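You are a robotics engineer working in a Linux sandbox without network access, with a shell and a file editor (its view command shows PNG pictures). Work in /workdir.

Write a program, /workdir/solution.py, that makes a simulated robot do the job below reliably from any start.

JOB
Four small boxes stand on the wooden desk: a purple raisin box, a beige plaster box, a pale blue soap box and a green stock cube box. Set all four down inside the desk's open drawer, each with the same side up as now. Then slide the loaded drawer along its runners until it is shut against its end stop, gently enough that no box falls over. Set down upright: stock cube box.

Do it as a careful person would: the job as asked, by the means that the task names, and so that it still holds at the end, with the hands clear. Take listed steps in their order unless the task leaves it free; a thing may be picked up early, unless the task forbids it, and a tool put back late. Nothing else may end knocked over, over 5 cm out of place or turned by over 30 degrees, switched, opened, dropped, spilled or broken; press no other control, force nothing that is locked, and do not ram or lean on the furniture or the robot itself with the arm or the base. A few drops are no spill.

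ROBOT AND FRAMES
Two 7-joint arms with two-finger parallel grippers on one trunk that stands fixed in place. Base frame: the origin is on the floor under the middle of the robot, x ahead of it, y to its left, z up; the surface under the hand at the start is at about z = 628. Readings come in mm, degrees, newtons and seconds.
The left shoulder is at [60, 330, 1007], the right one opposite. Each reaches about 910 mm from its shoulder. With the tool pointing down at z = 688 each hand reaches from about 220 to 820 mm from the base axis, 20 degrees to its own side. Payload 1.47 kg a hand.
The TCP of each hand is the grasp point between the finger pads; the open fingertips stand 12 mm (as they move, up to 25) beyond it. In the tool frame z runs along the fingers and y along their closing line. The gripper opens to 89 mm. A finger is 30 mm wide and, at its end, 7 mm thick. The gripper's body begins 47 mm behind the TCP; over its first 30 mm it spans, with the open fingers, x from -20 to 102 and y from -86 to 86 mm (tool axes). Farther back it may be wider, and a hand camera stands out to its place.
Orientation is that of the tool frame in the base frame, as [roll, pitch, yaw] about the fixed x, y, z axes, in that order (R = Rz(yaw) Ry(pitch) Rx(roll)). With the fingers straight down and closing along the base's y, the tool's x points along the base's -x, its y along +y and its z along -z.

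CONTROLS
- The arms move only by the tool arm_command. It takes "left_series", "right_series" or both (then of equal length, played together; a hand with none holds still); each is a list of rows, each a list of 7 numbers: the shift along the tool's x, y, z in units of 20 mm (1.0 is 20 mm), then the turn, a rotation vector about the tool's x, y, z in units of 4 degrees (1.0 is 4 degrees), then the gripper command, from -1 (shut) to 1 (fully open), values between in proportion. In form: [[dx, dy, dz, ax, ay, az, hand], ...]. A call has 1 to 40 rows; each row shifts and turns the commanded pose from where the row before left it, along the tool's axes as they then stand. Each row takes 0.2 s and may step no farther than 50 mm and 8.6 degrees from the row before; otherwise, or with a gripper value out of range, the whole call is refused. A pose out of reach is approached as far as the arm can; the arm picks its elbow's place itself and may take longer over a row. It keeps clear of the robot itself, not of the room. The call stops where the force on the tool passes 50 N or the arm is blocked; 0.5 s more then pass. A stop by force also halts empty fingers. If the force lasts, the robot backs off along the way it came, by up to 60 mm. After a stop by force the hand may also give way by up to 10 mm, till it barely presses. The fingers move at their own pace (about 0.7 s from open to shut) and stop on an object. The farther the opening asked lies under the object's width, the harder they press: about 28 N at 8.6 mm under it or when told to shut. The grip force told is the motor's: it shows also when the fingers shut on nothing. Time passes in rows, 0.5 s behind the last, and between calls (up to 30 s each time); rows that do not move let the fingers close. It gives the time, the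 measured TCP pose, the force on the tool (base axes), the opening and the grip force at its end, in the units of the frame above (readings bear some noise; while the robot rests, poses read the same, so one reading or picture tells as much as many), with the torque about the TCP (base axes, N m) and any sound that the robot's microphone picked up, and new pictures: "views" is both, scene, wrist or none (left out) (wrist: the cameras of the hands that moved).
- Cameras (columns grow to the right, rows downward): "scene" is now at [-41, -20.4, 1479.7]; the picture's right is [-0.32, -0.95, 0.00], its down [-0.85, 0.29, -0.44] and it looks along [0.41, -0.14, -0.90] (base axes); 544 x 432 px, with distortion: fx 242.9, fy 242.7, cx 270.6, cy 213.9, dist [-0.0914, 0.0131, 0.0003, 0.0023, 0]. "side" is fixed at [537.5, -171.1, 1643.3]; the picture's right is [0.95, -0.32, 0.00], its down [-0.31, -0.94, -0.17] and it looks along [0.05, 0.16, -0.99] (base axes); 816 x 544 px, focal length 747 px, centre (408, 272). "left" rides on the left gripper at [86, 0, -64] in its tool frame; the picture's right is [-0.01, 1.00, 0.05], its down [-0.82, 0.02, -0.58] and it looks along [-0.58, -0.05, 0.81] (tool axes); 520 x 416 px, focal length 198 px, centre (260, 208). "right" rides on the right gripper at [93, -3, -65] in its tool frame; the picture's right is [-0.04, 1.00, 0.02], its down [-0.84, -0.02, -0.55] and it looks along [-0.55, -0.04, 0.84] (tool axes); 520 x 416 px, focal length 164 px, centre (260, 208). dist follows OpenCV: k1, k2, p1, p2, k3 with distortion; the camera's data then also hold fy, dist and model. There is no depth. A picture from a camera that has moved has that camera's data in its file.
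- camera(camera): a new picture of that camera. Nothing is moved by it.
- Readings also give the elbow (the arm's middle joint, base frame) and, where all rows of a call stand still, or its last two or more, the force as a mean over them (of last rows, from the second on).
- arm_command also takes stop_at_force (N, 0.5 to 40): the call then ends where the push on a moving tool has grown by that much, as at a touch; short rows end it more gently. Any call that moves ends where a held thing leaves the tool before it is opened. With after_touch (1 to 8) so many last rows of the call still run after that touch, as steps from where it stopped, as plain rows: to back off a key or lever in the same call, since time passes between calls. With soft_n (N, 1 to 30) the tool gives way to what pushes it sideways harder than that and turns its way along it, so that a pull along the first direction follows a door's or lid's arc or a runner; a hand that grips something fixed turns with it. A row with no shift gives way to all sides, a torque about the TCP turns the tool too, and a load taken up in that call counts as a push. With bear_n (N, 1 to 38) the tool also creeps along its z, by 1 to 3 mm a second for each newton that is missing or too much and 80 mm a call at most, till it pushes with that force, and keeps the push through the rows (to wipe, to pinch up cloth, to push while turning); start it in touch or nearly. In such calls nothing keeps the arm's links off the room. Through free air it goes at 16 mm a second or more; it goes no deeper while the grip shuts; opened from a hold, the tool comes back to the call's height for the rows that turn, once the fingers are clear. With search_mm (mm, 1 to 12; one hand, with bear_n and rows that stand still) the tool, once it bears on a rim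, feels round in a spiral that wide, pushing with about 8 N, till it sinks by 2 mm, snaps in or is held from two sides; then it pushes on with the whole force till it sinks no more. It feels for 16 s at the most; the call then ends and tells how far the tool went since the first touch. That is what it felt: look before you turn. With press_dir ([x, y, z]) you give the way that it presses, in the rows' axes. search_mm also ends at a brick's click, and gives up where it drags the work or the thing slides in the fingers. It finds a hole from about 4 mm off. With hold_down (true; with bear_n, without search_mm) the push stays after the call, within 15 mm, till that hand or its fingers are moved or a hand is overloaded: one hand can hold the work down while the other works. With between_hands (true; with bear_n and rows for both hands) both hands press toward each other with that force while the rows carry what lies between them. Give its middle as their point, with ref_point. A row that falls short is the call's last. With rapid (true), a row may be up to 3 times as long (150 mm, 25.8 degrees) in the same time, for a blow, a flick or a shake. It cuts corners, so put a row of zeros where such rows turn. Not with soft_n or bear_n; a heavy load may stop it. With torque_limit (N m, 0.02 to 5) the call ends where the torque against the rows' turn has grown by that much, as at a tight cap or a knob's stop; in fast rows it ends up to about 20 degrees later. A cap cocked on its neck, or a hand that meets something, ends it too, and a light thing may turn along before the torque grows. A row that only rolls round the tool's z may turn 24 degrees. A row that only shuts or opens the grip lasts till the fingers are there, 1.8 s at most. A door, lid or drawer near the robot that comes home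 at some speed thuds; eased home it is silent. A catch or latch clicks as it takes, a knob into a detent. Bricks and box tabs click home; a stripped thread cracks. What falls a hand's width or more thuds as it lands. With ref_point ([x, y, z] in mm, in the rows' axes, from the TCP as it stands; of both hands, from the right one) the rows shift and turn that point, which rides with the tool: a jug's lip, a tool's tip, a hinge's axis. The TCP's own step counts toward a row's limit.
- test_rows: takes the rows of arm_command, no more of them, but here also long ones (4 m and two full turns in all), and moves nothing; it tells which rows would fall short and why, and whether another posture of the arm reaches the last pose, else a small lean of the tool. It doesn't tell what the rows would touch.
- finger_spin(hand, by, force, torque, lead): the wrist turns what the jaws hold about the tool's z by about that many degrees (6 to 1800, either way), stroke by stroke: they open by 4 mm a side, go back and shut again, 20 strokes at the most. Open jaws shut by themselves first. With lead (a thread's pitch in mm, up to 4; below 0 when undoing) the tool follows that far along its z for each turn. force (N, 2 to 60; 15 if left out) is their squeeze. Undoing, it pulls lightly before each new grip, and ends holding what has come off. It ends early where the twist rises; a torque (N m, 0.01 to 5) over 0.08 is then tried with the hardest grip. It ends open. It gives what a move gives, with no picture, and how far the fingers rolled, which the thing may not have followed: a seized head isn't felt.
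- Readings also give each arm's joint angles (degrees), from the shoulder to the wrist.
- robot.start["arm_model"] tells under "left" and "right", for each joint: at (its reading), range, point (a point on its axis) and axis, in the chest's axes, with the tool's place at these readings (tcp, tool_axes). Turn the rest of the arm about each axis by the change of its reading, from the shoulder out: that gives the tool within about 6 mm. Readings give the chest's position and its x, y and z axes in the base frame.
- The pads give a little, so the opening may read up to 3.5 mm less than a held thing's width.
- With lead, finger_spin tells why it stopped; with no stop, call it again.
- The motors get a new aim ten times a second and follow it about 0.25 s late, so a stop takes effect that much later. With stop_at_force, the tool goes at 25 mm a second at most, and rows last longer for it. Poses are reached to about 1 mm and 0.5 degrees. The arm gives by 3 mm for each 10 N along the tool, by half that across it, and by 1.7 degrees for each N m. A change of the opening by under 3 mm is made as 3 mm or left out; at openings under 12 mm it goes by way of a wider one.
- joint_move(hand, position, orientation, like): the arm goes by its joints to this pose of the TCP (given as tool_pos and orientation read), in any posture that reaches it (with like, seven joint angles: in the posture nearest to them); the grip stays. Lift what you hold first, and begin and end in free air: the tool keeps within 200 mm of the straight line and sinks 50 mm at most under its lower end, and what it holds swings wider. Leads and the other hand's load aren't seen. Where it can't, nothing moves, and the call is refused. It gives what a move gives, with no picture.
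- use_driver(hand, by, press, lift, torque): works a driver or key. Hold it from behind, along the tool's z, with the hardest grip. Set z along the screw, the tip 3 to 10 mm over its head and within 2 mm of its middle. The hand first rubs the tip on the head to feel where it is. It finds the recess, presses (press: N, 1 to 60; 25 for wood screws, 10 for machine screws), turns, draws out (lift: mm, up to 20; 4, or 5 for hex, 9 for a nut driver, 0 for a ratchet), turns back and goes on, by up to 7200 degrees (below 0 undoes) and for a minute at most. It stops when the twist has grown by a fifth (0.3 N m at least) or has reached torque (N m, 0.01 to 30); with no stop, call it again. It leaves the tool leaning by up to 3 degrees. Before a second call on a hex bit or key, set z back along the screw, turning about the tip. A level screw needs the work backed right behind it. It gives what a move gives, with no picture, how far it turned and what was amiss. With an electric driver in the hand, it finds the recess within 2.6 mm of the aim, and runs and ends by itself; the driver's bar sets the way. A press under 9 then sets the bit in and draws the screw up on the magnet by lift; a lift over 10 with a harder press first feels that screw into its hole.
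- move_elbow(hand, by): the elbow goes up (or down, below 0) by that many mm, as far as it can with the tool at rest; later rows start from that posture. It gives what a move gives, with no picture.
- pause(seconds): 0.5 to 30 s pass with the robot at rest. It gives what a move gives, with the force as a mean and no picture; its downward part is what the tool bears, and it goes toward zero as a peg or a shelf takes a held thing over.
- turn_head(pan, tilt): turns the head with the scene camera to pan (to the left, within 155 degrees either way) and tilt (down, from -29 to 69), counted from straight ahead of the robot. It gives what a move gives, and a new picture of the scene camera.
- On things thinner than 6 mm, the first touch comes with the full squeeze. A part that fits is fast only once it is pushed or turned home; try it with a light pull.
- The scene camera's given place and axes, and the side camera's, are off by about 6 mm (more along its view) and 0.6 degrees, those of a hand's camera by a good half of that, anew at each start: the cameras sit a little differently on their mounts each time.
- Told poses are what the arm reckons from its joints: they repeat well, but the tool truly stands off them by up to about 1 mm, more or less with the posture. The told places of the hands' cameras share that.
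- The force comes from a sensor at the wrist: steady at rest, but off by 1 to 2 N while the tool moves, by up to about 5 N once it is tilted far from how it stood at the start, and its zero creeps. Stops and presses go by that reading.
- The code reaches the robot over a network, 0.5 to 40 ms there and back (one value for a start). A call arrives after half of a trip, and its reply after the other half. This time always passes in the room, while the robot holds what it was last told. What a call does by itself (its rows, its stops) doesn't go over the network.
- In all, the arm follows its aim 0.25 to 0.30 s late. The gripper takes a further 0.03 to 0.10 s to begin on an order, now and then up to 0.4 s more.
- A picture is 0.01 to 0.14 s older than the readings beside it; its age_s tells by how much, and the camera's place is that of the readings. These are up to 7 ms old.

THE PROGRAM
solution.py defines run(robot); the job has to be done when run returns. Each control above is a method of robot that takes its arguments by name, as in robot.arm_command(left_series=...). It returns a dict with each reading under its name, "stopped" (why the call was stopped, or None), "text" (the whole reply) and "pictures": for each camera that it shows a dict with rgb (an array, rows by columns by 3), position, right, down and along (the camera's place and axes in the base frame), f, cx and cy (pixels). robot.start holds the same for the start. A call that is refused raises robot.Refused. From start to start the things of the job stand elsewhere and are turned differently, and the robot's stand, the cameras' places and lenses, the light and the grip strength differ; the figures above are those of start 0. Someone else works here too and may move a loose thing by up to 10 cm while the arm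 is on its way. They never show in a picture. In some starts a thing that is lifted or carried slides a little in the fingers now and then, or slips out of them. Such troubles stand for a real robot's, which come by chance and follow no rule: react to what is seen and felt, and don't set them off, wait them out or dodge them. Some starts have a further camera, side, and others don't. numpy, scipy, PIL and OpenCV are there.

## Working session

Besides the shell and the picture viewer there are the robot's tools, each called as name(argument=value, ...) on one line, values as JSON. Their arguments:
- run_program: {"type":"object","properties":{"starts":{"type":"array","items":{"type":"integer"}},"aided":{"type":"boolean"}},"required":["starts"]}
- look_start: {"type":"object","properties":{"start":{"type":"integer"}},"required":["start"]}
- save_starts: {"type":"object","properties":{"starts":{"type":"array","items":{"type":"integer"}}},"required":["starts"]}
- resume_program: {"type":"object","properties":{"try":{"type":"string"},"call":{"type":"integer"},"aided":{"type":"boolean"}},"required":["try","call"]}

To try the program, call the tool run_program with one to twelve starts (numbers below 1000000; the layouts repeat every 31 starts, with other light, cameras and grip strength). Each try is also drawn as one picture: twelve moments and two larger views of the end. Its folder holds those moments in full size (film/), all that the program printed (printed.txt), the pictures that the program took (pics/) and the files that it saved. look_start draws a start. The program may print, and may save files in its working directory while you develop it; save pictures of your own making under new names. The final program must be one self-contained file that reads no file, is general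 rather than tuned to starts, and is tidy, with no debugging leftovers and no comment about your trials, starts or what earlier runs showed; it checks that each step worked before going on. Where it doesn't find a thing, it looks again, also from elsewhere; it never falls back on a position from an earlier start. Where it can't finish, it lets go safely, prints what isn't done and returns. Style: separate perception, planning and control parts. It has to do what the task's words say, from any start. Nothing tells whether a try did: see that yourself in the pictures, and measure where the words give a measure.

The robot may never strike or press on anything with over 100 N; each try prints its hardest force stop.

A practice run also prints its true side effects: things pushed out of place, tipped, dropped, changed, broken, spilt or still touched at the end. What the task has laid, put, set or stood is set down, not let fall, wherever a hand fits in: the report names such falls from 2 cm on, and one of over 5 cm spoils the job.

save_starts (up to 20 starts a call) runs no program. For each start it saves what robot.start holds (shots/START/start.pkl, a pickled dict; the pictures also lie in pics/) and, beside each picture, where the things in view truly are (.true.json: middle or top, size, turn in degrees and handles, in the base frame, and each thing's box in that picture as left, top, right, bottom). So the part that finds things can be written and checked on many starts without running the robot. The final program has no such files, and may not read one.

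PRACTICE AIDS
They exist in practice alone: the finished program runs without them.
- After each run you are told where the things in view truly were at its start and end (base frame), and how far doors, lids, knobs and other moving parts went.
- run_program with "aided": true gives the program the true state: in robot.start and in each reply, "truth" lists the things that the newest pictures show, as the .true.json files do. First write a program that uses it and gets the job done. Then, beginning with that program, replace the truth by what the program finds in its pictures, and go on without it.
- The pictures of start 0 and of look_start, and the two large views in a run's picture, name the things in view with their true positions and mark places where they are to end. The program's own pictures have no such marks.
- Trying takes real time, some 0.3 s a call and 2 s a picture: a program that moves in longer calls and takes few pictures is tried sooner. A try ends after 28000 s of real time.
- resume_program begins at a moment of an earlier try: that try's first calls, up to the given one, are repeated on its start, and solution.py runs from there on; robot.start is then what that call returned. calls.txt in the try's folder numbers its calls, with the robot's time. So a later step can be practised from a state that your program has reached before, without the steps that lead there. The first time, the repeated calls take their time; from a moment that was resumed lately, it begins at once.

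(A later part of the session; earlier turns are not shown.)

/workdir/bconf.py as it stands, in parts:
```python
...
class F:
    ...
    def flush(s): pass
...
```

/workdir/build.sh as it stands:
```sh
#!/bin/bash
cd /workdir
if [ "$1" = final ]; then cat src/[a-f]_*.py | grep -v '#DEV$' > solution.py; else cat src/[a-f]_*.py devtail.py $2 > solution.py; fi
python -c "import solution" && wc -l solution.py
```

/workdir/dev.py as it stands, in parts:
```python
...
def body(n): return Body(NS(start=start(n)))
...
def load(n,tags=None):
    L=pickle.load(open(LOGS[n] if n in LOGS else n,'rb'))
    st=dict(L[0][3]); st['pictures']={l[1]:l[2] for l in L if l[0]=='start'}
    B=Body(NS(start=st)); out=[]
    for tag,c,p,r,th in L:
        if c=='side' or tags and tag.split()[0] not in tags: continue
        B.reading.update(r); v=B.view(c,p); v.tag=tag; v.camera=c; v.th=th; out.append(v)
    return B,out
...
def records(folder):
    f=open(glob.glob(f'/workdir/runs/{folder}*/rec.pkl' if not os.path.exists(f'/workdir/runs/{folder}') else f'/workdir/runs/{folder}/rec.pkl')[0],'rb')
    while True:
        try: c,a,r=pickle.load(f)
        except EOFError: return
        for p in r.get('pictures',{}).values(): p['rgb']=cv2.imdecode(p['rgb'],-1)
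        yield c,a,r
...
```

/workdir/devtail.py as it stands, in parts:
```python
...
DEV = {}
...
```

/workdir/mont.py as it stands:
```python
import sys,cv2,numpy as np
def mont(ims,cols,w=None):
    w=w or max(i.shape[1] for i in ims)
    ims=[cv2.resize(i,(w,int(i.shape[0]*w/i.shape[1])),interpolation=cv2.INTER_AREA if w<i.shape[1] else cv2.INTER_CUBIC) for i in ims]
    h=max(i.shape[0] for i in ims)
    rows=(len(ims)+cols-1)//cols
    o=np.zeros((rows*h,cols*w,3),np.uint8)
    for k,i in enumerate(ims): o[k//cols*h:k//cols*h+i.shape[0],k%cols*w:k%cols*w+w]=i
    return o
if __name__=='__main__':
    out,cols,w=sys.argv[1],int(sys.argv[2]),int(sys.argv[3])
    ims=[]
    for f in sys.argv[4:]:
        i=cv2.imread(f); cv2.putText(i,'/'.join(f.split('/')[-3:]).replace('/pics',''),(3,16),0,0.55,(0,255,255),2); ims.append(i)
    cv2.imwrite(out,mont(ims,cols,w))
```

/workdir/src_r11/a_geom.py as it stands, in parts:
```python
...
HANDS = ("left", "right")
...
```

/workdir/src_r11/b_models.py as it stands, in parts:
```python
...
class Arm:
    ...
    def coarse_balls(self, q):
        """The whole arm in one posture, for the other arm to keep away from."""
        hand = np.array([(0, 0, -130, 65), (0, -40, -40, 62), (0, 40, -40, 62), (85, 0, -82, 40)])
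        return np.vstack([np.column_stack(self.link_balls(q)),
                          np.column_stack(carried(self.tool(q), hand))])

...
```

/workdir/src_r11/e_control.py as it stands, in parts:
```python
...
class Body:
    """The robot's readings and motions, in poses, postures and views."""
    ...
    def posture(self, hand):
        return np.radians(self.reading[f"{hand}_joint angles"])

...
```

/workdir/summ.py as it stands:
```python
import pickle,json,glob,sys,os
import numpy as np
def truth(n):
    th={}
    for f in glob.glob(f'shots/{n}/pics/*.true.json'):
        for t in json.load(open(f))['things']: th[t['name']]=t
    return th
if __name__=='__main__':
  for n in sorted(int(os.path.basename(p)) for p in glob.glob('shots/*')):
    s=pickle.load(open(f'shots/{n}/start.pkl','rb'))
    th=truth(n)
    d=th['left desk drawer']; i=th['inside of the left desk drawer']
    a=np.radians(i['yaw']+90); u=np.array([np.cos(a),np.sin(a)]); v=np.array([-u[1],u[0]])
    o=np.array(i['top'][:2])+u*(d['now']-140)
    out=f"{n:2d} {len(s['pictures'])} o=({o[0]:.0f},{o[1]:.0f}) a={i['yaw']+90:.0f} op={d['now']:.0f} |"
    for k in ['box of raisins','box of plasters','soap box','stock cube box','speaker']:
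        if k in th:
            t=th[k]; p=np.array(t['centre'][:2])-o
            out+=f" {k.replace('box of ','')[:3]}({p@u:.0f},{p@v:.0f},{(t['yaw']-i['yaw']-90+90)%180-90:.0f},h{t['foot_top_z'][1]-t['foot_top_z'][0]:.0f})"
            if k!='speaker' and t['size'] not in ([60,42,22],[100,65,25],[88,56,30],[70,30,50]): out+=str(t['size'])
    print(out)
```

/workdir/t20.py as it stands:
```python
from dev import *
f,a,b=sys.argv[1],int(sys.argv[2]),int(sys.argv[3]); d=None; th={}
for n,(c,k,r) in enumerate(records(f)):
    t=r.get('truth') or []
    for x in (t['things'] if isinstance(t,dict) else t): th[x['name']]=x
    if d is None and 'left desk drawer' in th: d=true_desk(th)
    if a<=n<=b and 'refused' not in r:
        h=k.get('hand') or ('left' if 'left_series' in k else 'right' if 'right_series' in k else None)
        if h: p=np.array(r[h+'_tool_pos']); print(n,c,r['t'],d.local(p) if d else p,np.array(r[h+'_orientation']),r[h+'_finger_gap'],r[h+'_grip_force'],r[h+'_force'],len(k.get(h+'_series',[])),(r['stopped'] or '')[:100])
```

```bash
cd /workdir && cat devtail.py dev.py devdrop.py
```

```text
import pickle, time
DEV = {}
TN={"raisin box":'box of raisins',"plaster box":'box of plasters',"soap box":'soap box',"stock cube box":'stock cube box'}
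def say(*a):
    if 'f' in DEV:
        with np.printoptions(precision=1, suppress=True, legacy='1.25'):
            print(f"[{DEV['job'].body.reading['t']:.0f} #{DEV['n']}]", *a, file=DEV['f'], flush=True)
def dev_take(reply):
    t = reply.get('truth') or []
    for x in (t['things'] if isinstance(t, dict) else t): DEV['th'][x['name']] = x
def dev_save(control, arguments, reply):
    r = dict(reply); r['pictures'] = {c: dict(p, rgb=cv2.imencode('.png', np.asarray(p['rgb']))[1]) for c, p in (reply.get('pictures') or {}).items() if c != 'side'}
    pickle.dump((control, arguments, r), DEV['rec']); DEV['rec'].flush()
def dev_begin(job):
    replay = getattr(job.body.robot, 'replay', None) if 'replay' in dir(job.body.robot) else None
    DEV.update(job=job, f=replay or open('say.txt', 'w'), th={}, n=0, rec=open('/dev/null' if replay else 'rec.pkl', 'wb'))
    dev_take(job.body.robot.start); dev_save('start', {}, job.body.robot.start)
    call = job.body._call
    def logged(control, **arguments):
        DEV['n'] += 1
        try: s = call(control, **arguments)
        except Trouble as e:
            dev_save(control, arguments, {'refused': str(e)}); say('REFUSED', e); raise
        dev_take(job.body.reading); dev_save(control, arguments, job.body.reading)
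        text = job.body.reading['text']
        if s and 'as much as was asked' not in s: say('STOP', control, s[:150])
        if 'heard' in text: say('HEARD', text[text.index('heard'):][:80].split('\n')[0])
        return s
    job.body._call = logged
def dev_errors(scene, boxes):
    th = DEV.get('th')
    if not th: return
    out = []
    for b in boxes:
        t = th.get(TN[b.name])
        if t: out.append(f"{b.name[:3]} {norm(b.middle - t['centre']):.1f}/{(np.degrees(heading(b.pose)) - t['yaw'] + 90) % 180 - 90:.0f}" + (f" TILT{t['tilt']}" if t['tilt'] > 2 else ''))
    if out: say('  err', *out)
def dev_held(m, grasp):
    body, hand = m.body, m.hand
    if 'dev_drop' in globals(): dev_drop(m, grasp)
    if not DEV.get('th'): return
    body._call("camera", camera=hand); t = DEV['th'][TN[grasp.box.name]]
    say('  held', (np.array(t['centre']) - (body.tool(hand) @ grasp.load.pose)[:3, 3]), t['tilt'])
import pickle,time,glob,json,sys,os
for f in sorted(glob.glob('/workdir/'+os.environ.get('SRC','src')+'/[a-f]_*.py')): exec(compile(open(f).read(),f,'exec'))
exec(open('/workdir/devtail.py').read())
from summ import truth
np.set_printoptions(precision=1,suppress=True,linewidth=200)
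exec(open('/workdir/truthlib.py').read())
def start(n): return pickle.load(open(f'/workdir/shots/{n}/start.pkl','rb'))
from types import SimpleNamespace as NS
from mont import mont
LOGS={int(p.split('start')[1].split('/')[0]):p for p in sorted(glob.glob('/workdir/runs/00[4-9]_*/log.pkl'))}
def body(n): return Body(NS(start=start(n)))
def start_views(n,side=False):
    B=body(n); return B,[B.view(c,p) for c,p in B.robot.start['pictures'].items() if side or c!='side']
def load(n,tags=None):
    L=pickle.load(open(LOGS[n] if n in LOGS else n,'rb'))
    st=dict(L[0][3]); st['pictures']={l[1]:l[2] for l in L if l[0]=='start'}
    B=Body(NS(start=st)); out=[]
    for tag,c,p,r,th in L:
        if c=='side' or tags and tag.split()[0] not in tags: continue
        B.reading.update(r); v=B.view(c,p); v.tag=tag; v.camera=c; v.th=th; out.append(v)
    return B,out
def bgr(v): return np.ascontiguousarray(np.clip(v.rgb[...,::-1],0,255).astype(np.uint8))
def derr(d,t):
    m=inverse(t.frame)@d.frame; return np.r_[m[:3,3],np.degrees(np.arctan2(m[1,0],m[0,0])),d.opening-t.opening]

def draw(v,traces,things=(),k=2):
    im=cv2.resize(np.clip(v.rgb[...,::-1],0,255).astype(np.uint8),None,fx=k,fy=k,interpolation=cv2.INTER_CUBIC)
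    f=lambda p:tuple(int(x) for x in np.round((p+.5)*k-.5))
    for t in traces:
        if t.view is not v: continue
        m=v.project(edge_points(t.thing)[t.index])
        for p,q,a,su in zip(m,t.pixels,t.agrees(),t.sureness):
            if not a and su>.3: cv2.line(im,f(p),f(q),(255,0,255))
            cv2.circle(im,f(p),1,(0,255,0) if a else (0,0,255),-1)
    for b in things:
        c=v.project(b.at(CORNERS))
        for i,j in EDGES: cv2.line(im,f(c[i]),f(c[j]),(255,255,0),1,cv2.LINE_AA)
    return im
def berr(b,t):
    return np.r_[b.middle-t.middle,(np.degrees(heading(b.pose)-heading(t.pose))+90)%180-90,2*(b.half-t.half)]
CC={'veneer':(0,110,200),'lining':(0,200,230),'dark':(50,50,50),'purple':(255,0,200),'maroon':(0,0,255),'blue':(255,100,0),'green':(0,255,0),'paper':(255,255,120)}
def classes(v):
    im=sum(v.shares[k][...,None]*np.array(c) for k,c in CC.items())+(1-v.share(CC))[...,None]*255
    return (im*(.4+.6*cv2.resize(np.float32(v.unmasked),tuple(v.size)))[...,None]).astype(np.uint8)

def records(folder):
    f=open(glob.glob(f'/workdir/runs/{folder}*/rec.pkl' if not os.path.exists(f'/workdir/runs/{folder}') else f'/workdir/runs/{folder}/rec.pkl')[0],'rb')
    while True:
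        try: c,a,r=pickle.load(f)
        except EOFError: return
        for p in r.get('pictures',{}).values(): p['rgb']=cv2.imdecode(p['rgb'],-1)
        yield c,a,r
class Diverged(BaseException): pass
class Replay:
    class Refused(Exception): pass
    def __init__(self,folder,until=1e9,out=sys.stdout):
        self.it=records(folder); self.start=next(self.it)[2]; self.replay=out; self.n=0; self.until=until
    def __getattr__(self,name):
        def call(**kw):
            self.n+=1
            c,a,r=next(self.it,(None,0,0))
            if c!=name or self.n>self.until: raise Diverged(self.n)
            if 'refused' in r: raise self.Refused(r['refused'])
            return r
        return call
def replay(folder,until=1e9,quiet=False):
    try: run(Replay(folder,until,open('/dev/null','w') if quiet else sys.stdout))
    except Diverged as e: print('stopped at',e)
    return DEV['job']
def rec_views(folder):
    it=records(folder); st=next(it)[2]; B=Body(NS(start=st)); th={}
    def take(r):
        t=r.get('truth') or []
        for x in (t['things'] if isinstance(t,dict) else t): th[x['name']]=x
    take(st)
    def gen():
        for n,(c,a,r) in enumerate(it,1):
            B.reading.update(r); take(r)
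            if c=='camera':
                v=B.view(a['camera'],r['pictures'][a['camera']]); v.n=n; v.camera=a['camera']; v.th=dict(th); yield v
    return B,gen()

def dev_drop(m, grasp):
    # test of the recovery: let each box go once, tilted, from where it is carried
    body, hand = m.body, m.hand
    done = DEV.setdefault('dropped', set()); rng = DEV.setdefault('rng', np.random.default_rng(int(abs(body.robot.start['left_tool_pos'][0]*10 + np.asarray(body.robot.start['pictures']['scene']['rgb']).sum()))))
    if grasp.box.name in done: return
    done.add(grasp.box.name)
    t0 = body.tool(hand); balls = m.planner.laden_balls(grasp, grasp.width); P = m.plan(); arm = body.arms[hand]
    up = shift(z=rng.uniform(20, 60)) @ t0
    for _ in range(40):
        t = shift(*(m.scene.desk.frame[:3, :2] @ (rng.normal(size=2) * (15, 40) + (170 * (rng.random() < .35), 0)))) @ up @ turn(Y, rng.uniform(-.9, .9)) @ turn(X, rng.uniform(-.6, .6))
        q, ok = arm.follow(body.posture(hand)[None], np.concatenate([up[None], between(up, t, 8)])[:, None])
        if ok[0] and P.room(hand, q, balls, P.everything(hand)).min() > 10 and P._fall(grasp.load, m.scene.desk.local((t @ grasp.load.pose)[:3, 3][None]))[0] < 600: break
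    else: t = up
    body.slide(hand, np.array([up, t])); say('DROP', grasp.box.name, m.scene.desk.local(t[:3, 3]))
    body.set_gap(hand, FULL_GAP); m._keep(grasp)
```

View /workdir/runs/011_start147/film.png

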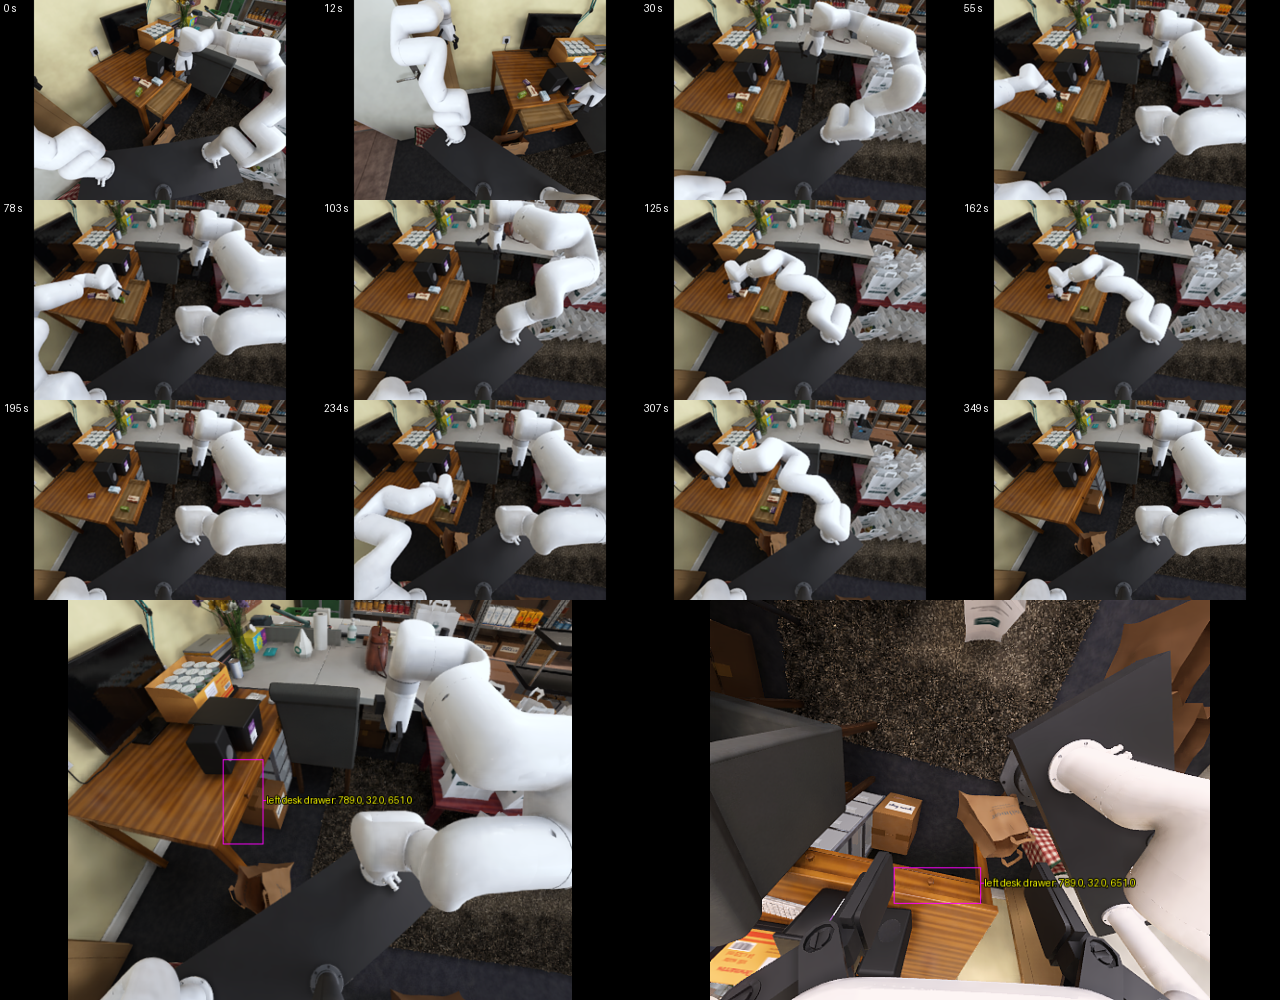

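```bash
cd /workdir && python t20.py 011_start147 170 200
```

```text
170 joint_move 292.7 [-21.7  49.6 247.6] [170.6  -9.8  46.9] 88.3 0.1 [-0.3, 0.2, -0.5] 0 
171 joint_move 294.2 [128.1 136.4 220.7] [165.6 -12.7  58.6] 88.3 0.0 [-0.2, 0.8, -0.3] 0 
174 arm_command 306.9 [128.1 136.2 220.7] [165.6 -12.7  58.5] 0.0 22.3 [-0.1, 0.5, -0.4] 2 
175 joint_move 308.8 [ 10.2 -57.4 175.2] [-177.1  -16.6   16. ] 0.0 22.7 [-0.4, 0.4, -0.4] 0 
176 joint_move 310.1 [-205.3 -217.6  141.7] [-161.1  -14.1  -36.4] 0.0 22.5 [-0.4, 1.2, -0.2] 0 
177 joint_move 311.8 [-292.7  -53.2  -86.6] [-155.7   18.9  -61.3] 0.0 22.1 [-0.3, 1.9, -0.2] 0 
178 joint_move 313.4 [-323.2  173.  -117.4] [-174.7   43.2 -101.1] 0.0 22.7 [-0.2, 2.3, -0.2] 0 
179 joint_move 315.5 [-224.5   57.3  -65.6] [ 179.9   41.9 -136.1] 0.0 21.9 [-0.3, 2.1, -0.4] 0 
180 arm_command 316.2 [-223.5   57.7  -64.6] [ 179.9   41.9 -136.1] 0.0 22.5 [-0.3, 2.4, -0.3] 1 
181 arm_command 318.4 [-208.3   57.8  -65.5] [-179.9   41.8 -136.1] 0.0 22.1 [-9.3, -5.4, 4.8] 8 
182 arm_command 322.7 [-114.9   57.9  -65.7] [-179.9   41.7 -136.1] 0.0 21.7 [-9.8, -5.5, 3.9] 19 
183 arm_command 327.0 [-20.   58.  -65.8] [-179.9   41.7 -135.9] 0.0 22.0 [-9.1, -4.5, 1.8] 19 
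184 arm_command 331.7 [-10.9  57.7 -64.9] [ 179.7   42.2 -136. ] 0.0 22.2 [-0.9, 1.8, 0.3] 36 stopped in row 21 (right hand): the force on the tool changed by as much as was asked; the commanded
185 arm_command 335.3 [-10.9  57.7 -62.7] [-179.8   42.  -135.7] 0.0 21.8 [-0.8, 1.6, -0.1] 36 stopped in row 16 (right hand): the force on the tool changed by as much as was asked; the commanded
186 arm_command 337.8 [-50.3  57.8 -65.6] [-179.9   42.5 -136.3] 0.0 21.7 [-0.3, 2.4, 0.1] 6 
187 arm_command 339.4 [-50.   57.8 -65.5] [-179.9   42.5 -136.3] 88.8 0.1 [-0.3, 2.3, -0.2] 2 
188 joint_move 343.1 [-106.4   20.   138.2] [-177.6   24.1 -142.5] 88.8 0.0 [-0.1, 1.4, -0.6] 0 
191 arm_command 345.5 [-106.2   19.9  138.2] [-177.7   24.2 -142.5] 88.8 0.0 [-0.1, 1.3, -0.7] 2 
192 joint_move 347.1 [-306.   -75.5  248.2] [-173.4   12.  -130.1] 88.8 0.1 [-0.2, 0.5, -0.3] 0 
193 joint_move 348.5 [-533.6  -13.2  328.6] [-179.7    0.2 -125.1] 88.8 0.0 [-0.4, 0.0, -0.3] 0 
```

```bash
cd /workdir && python - <<'P'
import cv2,glob,numpy as np
from mont import mont
fs=sorted(glob.glob('runs/011_start147/film/*.png'))
M=[]
for f in fs:
    im=cv2.imread(f); h,w=im.shape[:2]; print(f,im.shape)
    c=im[int(h*.45):int(h*.9),int(w*.2):int(w*.75)]
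    c=cv2.resize(c,None,fx=1.4,fy=1.4,interpolation=cv2.INTER_CUBIC); cv2.putText(c,f.split('/')[-1],(4,18),0,.6,(0,255,255),2); M.append(c)
cv2.imwrite('v/a.png',mont(M,3))
P
ls runs/011_start147/pics | head -50; ls -d runs/*_start23 runs/*_start54 runs/*_start85 runs/*_start116 runs/*start147
```

```text
runs/011_start147/film/00_0s.png (400, 640, 3)
runs/011_start147/film/01_12s.png (400, 640, 3)
runs/011_start147/film/02_30s.png (400, 640, 3)
runs/011_start147/film/03_55s.png (400, 640, 3)
runs/011_start147/film/04_78s.png (400, 640, 3)
runs/011_start147/film/05_103s.png (400, 640, 3)
runs/011_start147/film/06_125s.png (400, 640, 3)
runs/011_start147/film/07_162s.png (400, 640, 3)
runs/011_start147/film/08_195s.png (400, 640, 3)
runs/011_start147/film/09_234s.png (400, 640, 3)
runs/011_start147/film/10_307s.png (400, 640, 3)
runs/011_start147/film/11_349s.png (400, 640, 3)
000_left.json
000_left.png
000_right.json
000_right.png
000_scene.json
000_scene.png
000_side.json
000_side.png
001_scene.json
001_scene.png
003_scene.json
003_scene.png
004_scene.json
004_scene.png
006_scene.json
006_scene.png
007_scene.json
007_scene.png
009_scene.json
009_scene.png
017_left.json
017_left.png
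020_left.json
020_left.png
025_left.json
025_left.png
029_left.json
029_left.png
035_left.json
035_left.png
044_left.json
044_left.png
053_left.json
053_left.png
067_right.json
067_right.png
073_right.json
073_right.png
084_right.json
084_right.png
088_right.json
088_right.png
092_right.json
092_right.png
096_right.json
096_right.png
099_right.json
099_right.png
102_right.json
102_right.png
runs/011_start147ls: cannot access 'runs/*_start23': No such file or directory
ls: cannot access 'runs/*_start54': No such file or directory
ls: cannot access 'runs/*_start85': No such file or directory
ls: cannot access 'runs/*_start116': No such file or directory
```

View /workdir/v/a.png

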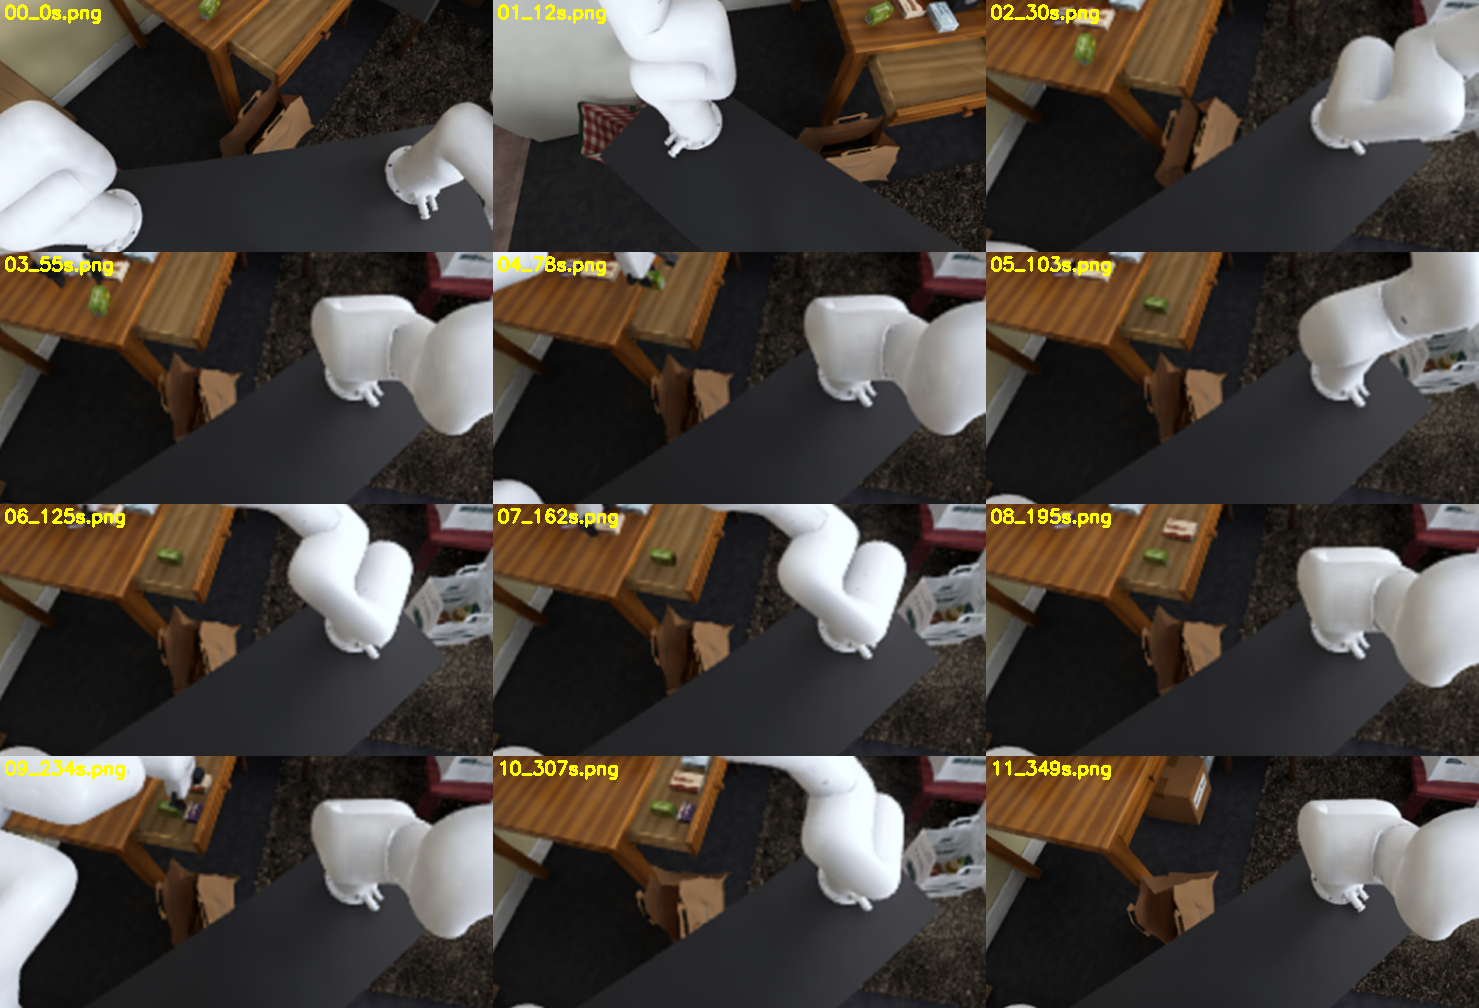

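```bash
cd /workdir && python - <<'P'
from dev import *
names=set()
lo=[]
it=records('011_start147'); st=next(it)[2]; B=Body(NS(start=st))
for n,(c,k,r) in enumerate(it,1):
    t=r.get('truth') or []
    for x in (t['things'] if isinstance(t,dict) else t): names.add(x['name'])
    B.reading.update(r)
    z=min((B.arms[h].coarse_balls(B.posture(h))[:,2]-B.arms[h].coarse_balls(B.posture(h))[:,3]).min() for h in HANDS)
    lo.append((r['t'],round(z),r.get('chest position'),r.get('chest axes')[0] if r.get('chest axes') else None))
print(names)
for l in lo[::6]: print(l)
P
```

```text
{'speaker', 'left desk drawer', 'box of raisins', 'inside of the left desk drawer', 'storage box lid', 'storage box', 'living room door lever', 'box of plasters', 'soap box', 'stock cube box'}
(9.3, 939, [0.1, 0.3, 1006.9], [1.0, 0.0, 0.0])
(14.7, 939, [0.1, 0.3, 1006.9], [1.0, 0.0, 0.0])
(36.2, 939, [0.1, 0.2, 1006.9], [1.0, 0.0, 0.0])
(42.4, 904, [0.1, 0.3, 1006.9], [1.0, 0.0, 0.0])
(55.8, 854, [0.1, 0.3, 1006.9], [1.0, 0.0, 0.0])
(65.2, 765, [0.1, 0.3, 1006.9], [1.0, 0.0, 0.0])
(77.8, 800, [0.1, 0.3, 1006.9], [1.0, 0.0, 0.0])
(91.8, 756, [0.1, 0.3, 1006.9], [1.0, 0.0, 0.0])
(102.8, 939, [0.1, 0.3, 1006.9], [1.0, 0.0, 0.0])
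(111.6, 813, [0.1, 0.3, 1006.9], [1.0, 0.0, 0.0])
(119.5, 747, [0.1, 0.3, 1006.9], [1.0, 0.0, 0.0])
(127.4, 796, [0.1, 0.3, 1006.9], [1.0, 0.0, 0.0])
(133.3, 932, [0.1, 0.3, 1006.9], [1.0, 0.0, 0.0])
(141.3, 863, [0.1, 0.3, 1006.9], [1.0, 0.0, 0.0])
(147.2, 829, [0.1, 0.3, 1006.9], [1.0, 0.0, 0.0])
(156.8, 813, [0.1, 0.3, 1006.9], [1.0, 0.0, 0.0])
(164.8, 748, [0.1, 0.3, 1006.9], [1.0, 0.0, 0.0])
(179.4, 683, [0.1, 0.3, 1006.9], [1.0, 0.0, 0.0])
(188.5, 736, [0.1, 0.3, 1006.9], [1.0, 0.0, 0.0])
(198.7, 939, [0.1, 0.3, 1006.9], [1.0, -0.0002, 0.0])
(205.3, 810, [0.1, 0.3, 1006.9], [1.0, 0.0, 0.0])
(213.9, 784, [0.1, 0.3, 1006.9], [1.0, 0.0, 0.0])
(233.8, 736, [0.1, 0.3, 1006.9], [1.0, 0.0, 0.0])
(242.2, 939, [0.1, 0.3, 1006.9], [1.0, 0.0, 0.0])
(248.0, 819, [0.1, 0.3, 1006.9], [1.0, 0.0, 0.0])
(256.5, 751, [0.1, 0.3, 1006.9], [1.0, 0.0, 0.0])
(276.8, 642, [0.1, 0.3, 1006.9], [1.0, 0.0, 0.0])
(284.9, 827, [0.1, 0.3, 1006.9], [1.0, 0.0, 0.0])
(291.3, 939, [0.1, 0.3, 1006.9], [1.0, 0.0, 0.0])
(308.8, 893, [0.1, 0.2, 1006.9], [1.0, -0.0003, 0.0])
(318.4, 642, [-0.1, 0.2, 1006.9], [1.0, 0.0, 0.0002])
(339.4, 641, [0.1, 0.3, 1006.9], [1.0, 0.0, 0.0])
(348.5, 939, [0.1, 0.3, 1006.9], [1.0, -0.0001, 0.0])
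```

View /workdir/runs/011_start147/pics/000_side.png

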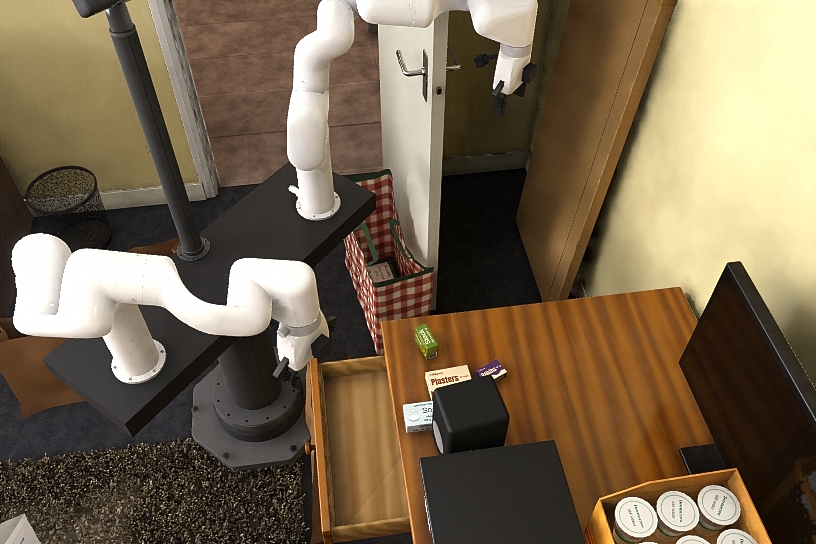

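```bash
cd /workdir && cat > solution.py <<'P'
def run(robot):
    robot.turn_head(pan=0, tilt=65)
    for i in range(12):
        robot.pause(seconds=30)
        robot.camera(camera="scene")
P
```

```text
(no output)
```

run_program(starts=[147], aided=true)

```text
start 147: the program ran to its end; ended at 367 s after 25 calls; force stops 0; side effects: none; picture: runs/012_start147/film.png
truly, at the start (base frame, mm): box of raisins middle [763.0, 125.0, 755.0], turned 67.0 degrees; inside of the left desk drawer top [651.0, -101.0, 636.0], turned -46.0 degrees; box of plasters middle [699.0, 46.0, 756.0], turned 48.0 degrees; soap box middle [703.0, -61.0, 759.0], turned 44.0 degrees; stock cube box middle [595.0, 102.0, 769.0], turned 151.0 degrees; left desk drawer middle [645.0, -107.0, 651.0], slid to 200.0 (shut 0.0, open 300.0); living room door lever middle [152.0, 744.0, 1024.0], turned to -0.0 degrees (shut 0.0, open 40.0); speaker middle [816.0, -63.0, 839.0], turned -38.0 degrees; storage box lid middle [962.0, -192.0, 900.0], turned -46.0 degrees
truly, at the end (base frame, mm): box of raisins middle [763.0, 125.0, 755.0], turned 67.0 degrees; inside of the left desk drawer top [651.0, -101.0, 636.0], turned -46.0 degrees; box of plasters middle [699.0, 46.0, 756.0], turned 48.0 degrees; soap box middle [703.0, -61.0, 759.0], turned 44.0 degrees; stock cube box middle [595.0, 102.0, 769.0], turned 151.0 degrees; left desk drawer middle [645.0, -107.0, 651.0], slid to 200.0 (shut 0.0, open 300.0); living room door lever middle [152.0, 744.0, 1024.0], turned to -0.0 degrees (shut 0.0, open 40.0); speaker middle [816.0, -63.0, 839.0], turned -38.0 degrees; storage box lid middle [962.0, -192.0, 900.0], turned -46.0 degrees
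truly, parts that move: left desk drawer slides from 0 (shut) to 300 (open) mm: 200 at the start, 200 to 200 on the way, 200 at the end; living room door lever turns from 0 (shut) to 40 (open) degrees: -0 at the start, -0 to -0 on the way, -0 at the end
```

```bash
cd /workdir && ./build.sh dev && python - <<'P'
import cv2,glob,numpy as np
from mont import mont
fs=sorted(glob.glob('runs/012_start147/pics/*_scene.png'))[1:]
M=[]
for f in fs[:12]:
    im=cv2.imread(f); h,w=im.shape[:2]
    c=im[int(h*.3):int(h*.7),int(w*.3):int(w*.7)]
    c=cv2.resize(c,None,fx=1.6,fy=1.6,interpolation=cv2.INTER_CUBIC); cv2.putText(c,f.split('/')[-1],(4,18),0,.6,(0,255,255),2); M.append(c)
cv2.imwrite('v/a.png',mont(M,4))
P
```

```text
2513 solution.py
```

View /workdir/v/a.png

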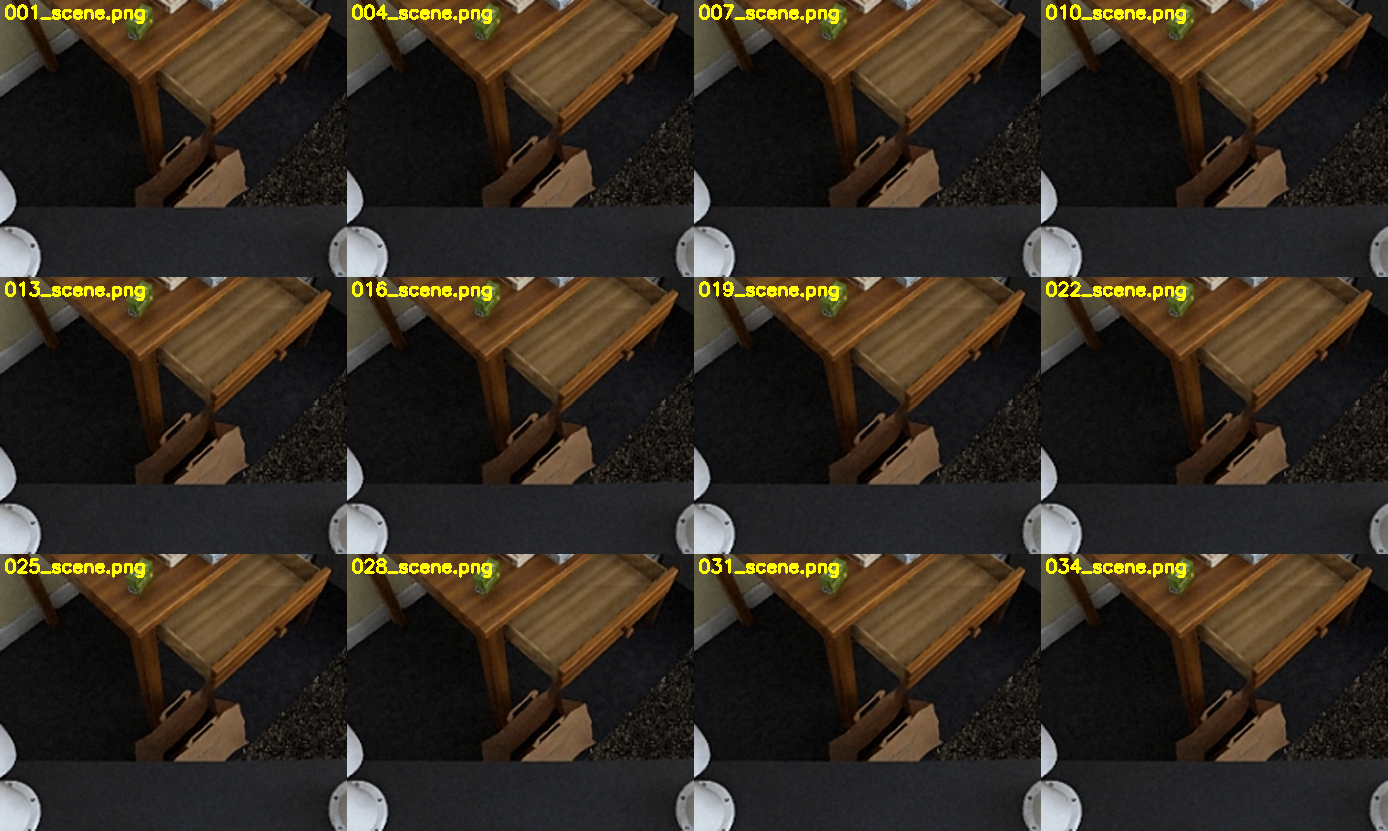

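```bash
cd /workdir && cat > devbag.py <<'P'

_dev_begin = dev_begin
def dev_begin(job):
    _dev_begin(job)
    call = job.body._call; out = open('bag.pkl', 'wb')
    def watched(control, **arguments):
        before = dict(job.body.reading)
        s = call(control, **arguments)
        if control in ('joint_move', 'arm_command'):
            r = job.body.robot.camera(camera='scene')
            keep = lambda d: {k: v for k, v in d.items() if k not in ('pictures', 'truth', 'arm_model', 'text')}
            pickle.dump((DEV['n'], control, keep(before), keep(job.body.reading), cv2.imencode('.png', np.asarray(r['pictures']['scene']['rgb']))[1]), out); out.flush()
        return s
    job.body._call = watched
P
./build.sh dev devbag.py
```

```text
2527 solution.py
```

run_program(starts=[147], aided=true)

```text
start 147: the program ran to its end; ended at 344 s after 301 calls; force stops 0; side effects: kraft bag was pushed out of place; picture: runs/013_start147/film.png
truly, at the start (base frame, mm): box of raisins middle [763.0, 125.0, 755.0], turned 67.0 degrees; inside of the left desk drawer top [651.0, -101.0, 636.0], turned -46.0 degrees; box of plasters middle [699.0, 46.0, 756.0], turned 48.0 degrees; soap box middle [703.0, -61.0, 759.0], turned 44.0 degrees; stock cube box middle [595.0, 102.0, 769.0], turned 151.0 degrees; left desk drawer middle [645.0, -107.0, 651.0], slid to 200.0 (shut 0.0, open 300.0); living room door lever middle [152.0, 744.0, 1024.0], turned to -0.0 degrees (shut 0.0, open 40.0); speaker middle [816.0, -63.0, 839.0], turned -38.0 degrees; storage box lid middle [962.0, -192.0, 900.0], turned -46.0 degrees
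truly, at the end (base frame, mm): box of raisins middle [690.0, -16.0, 647.0], turned -46.0 degrees; box of plasters middle [808.0, -86.0, 648.0], turned 89.0 degrees; soap box middle [650.0, 81.0, 651.0], turned 59.0 degrees; stock cube box middle [746.0, 27.0, 661.0], turned 44.0 degrees; left desk drawer middle [789.0, 32.0, 651.0], slid to -0.0 (shut 0.0, open 300.0); living room door lever middle [152.0, 744.0, 1024.0], turned to -0.0 degrees (shut 0.0, open 40.0)
truly, parts that move: left desk drawer slides from 0 (shut) to 300 (open) mm: 200 at the start, -0 to 200 on the way, -0 at the end; living room door lever turns from 0 (shut) to 40 (open) degrees: -0 at the start, -0 to -0 on the way, -0 at the end
Looking again, as the stock cube box does not show where it was expected.
All four boxes are in the shut drawer.
```

```bash
cd /workdir && cat > tbag.py <<'P'
import pickle,cv2,numpy as np,sys
np.set_printoptions(precision=0,suppress=True,linewidth=200)
f=open(f'runs/{sys.argv[1]}/bag.pkl','rb'); L=[]
while True:
    try: L.append(pickle.load(f))
    except EOFError: break
ims=[cv2.imdecode(l[4],-1)[...,::-1] for l in L]
cv2.imwrite('v/a.png',np.hstack([ims[0],ims[-1]]))
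x0,x1,y0,y1=map(int,sys.argv[2:6]) if len(sys.argv)>2 else (0,544,0,432)
prev=None
for l,im in zip(L,ims):
    c=cv2.GaussianBlur(im[y0:y1,x0:x1].astype(np.float32),(0,0),1.2)
    d=0 if prev is None else np.abs(c-prev).mean()
    prev=c
    dq=[np.array(l[3][h+'_joint angles'])-l[2][h+'_joint angles'] for h in ('left','right')]
    h=int(np.abs(dq[1]).max()>np.abs(dq[0]).max())
    if len(sys.argv)>2: print(l[0],l[1][:5],'%.1f %.1fs'%(l[3]['t'],l[3]['t']-l[2]['t']),'LR'[h],dq[h],'%.1f'%d,'#'*int(d))
P
python tbag.py 013_start147
```

```text
(no output)
```

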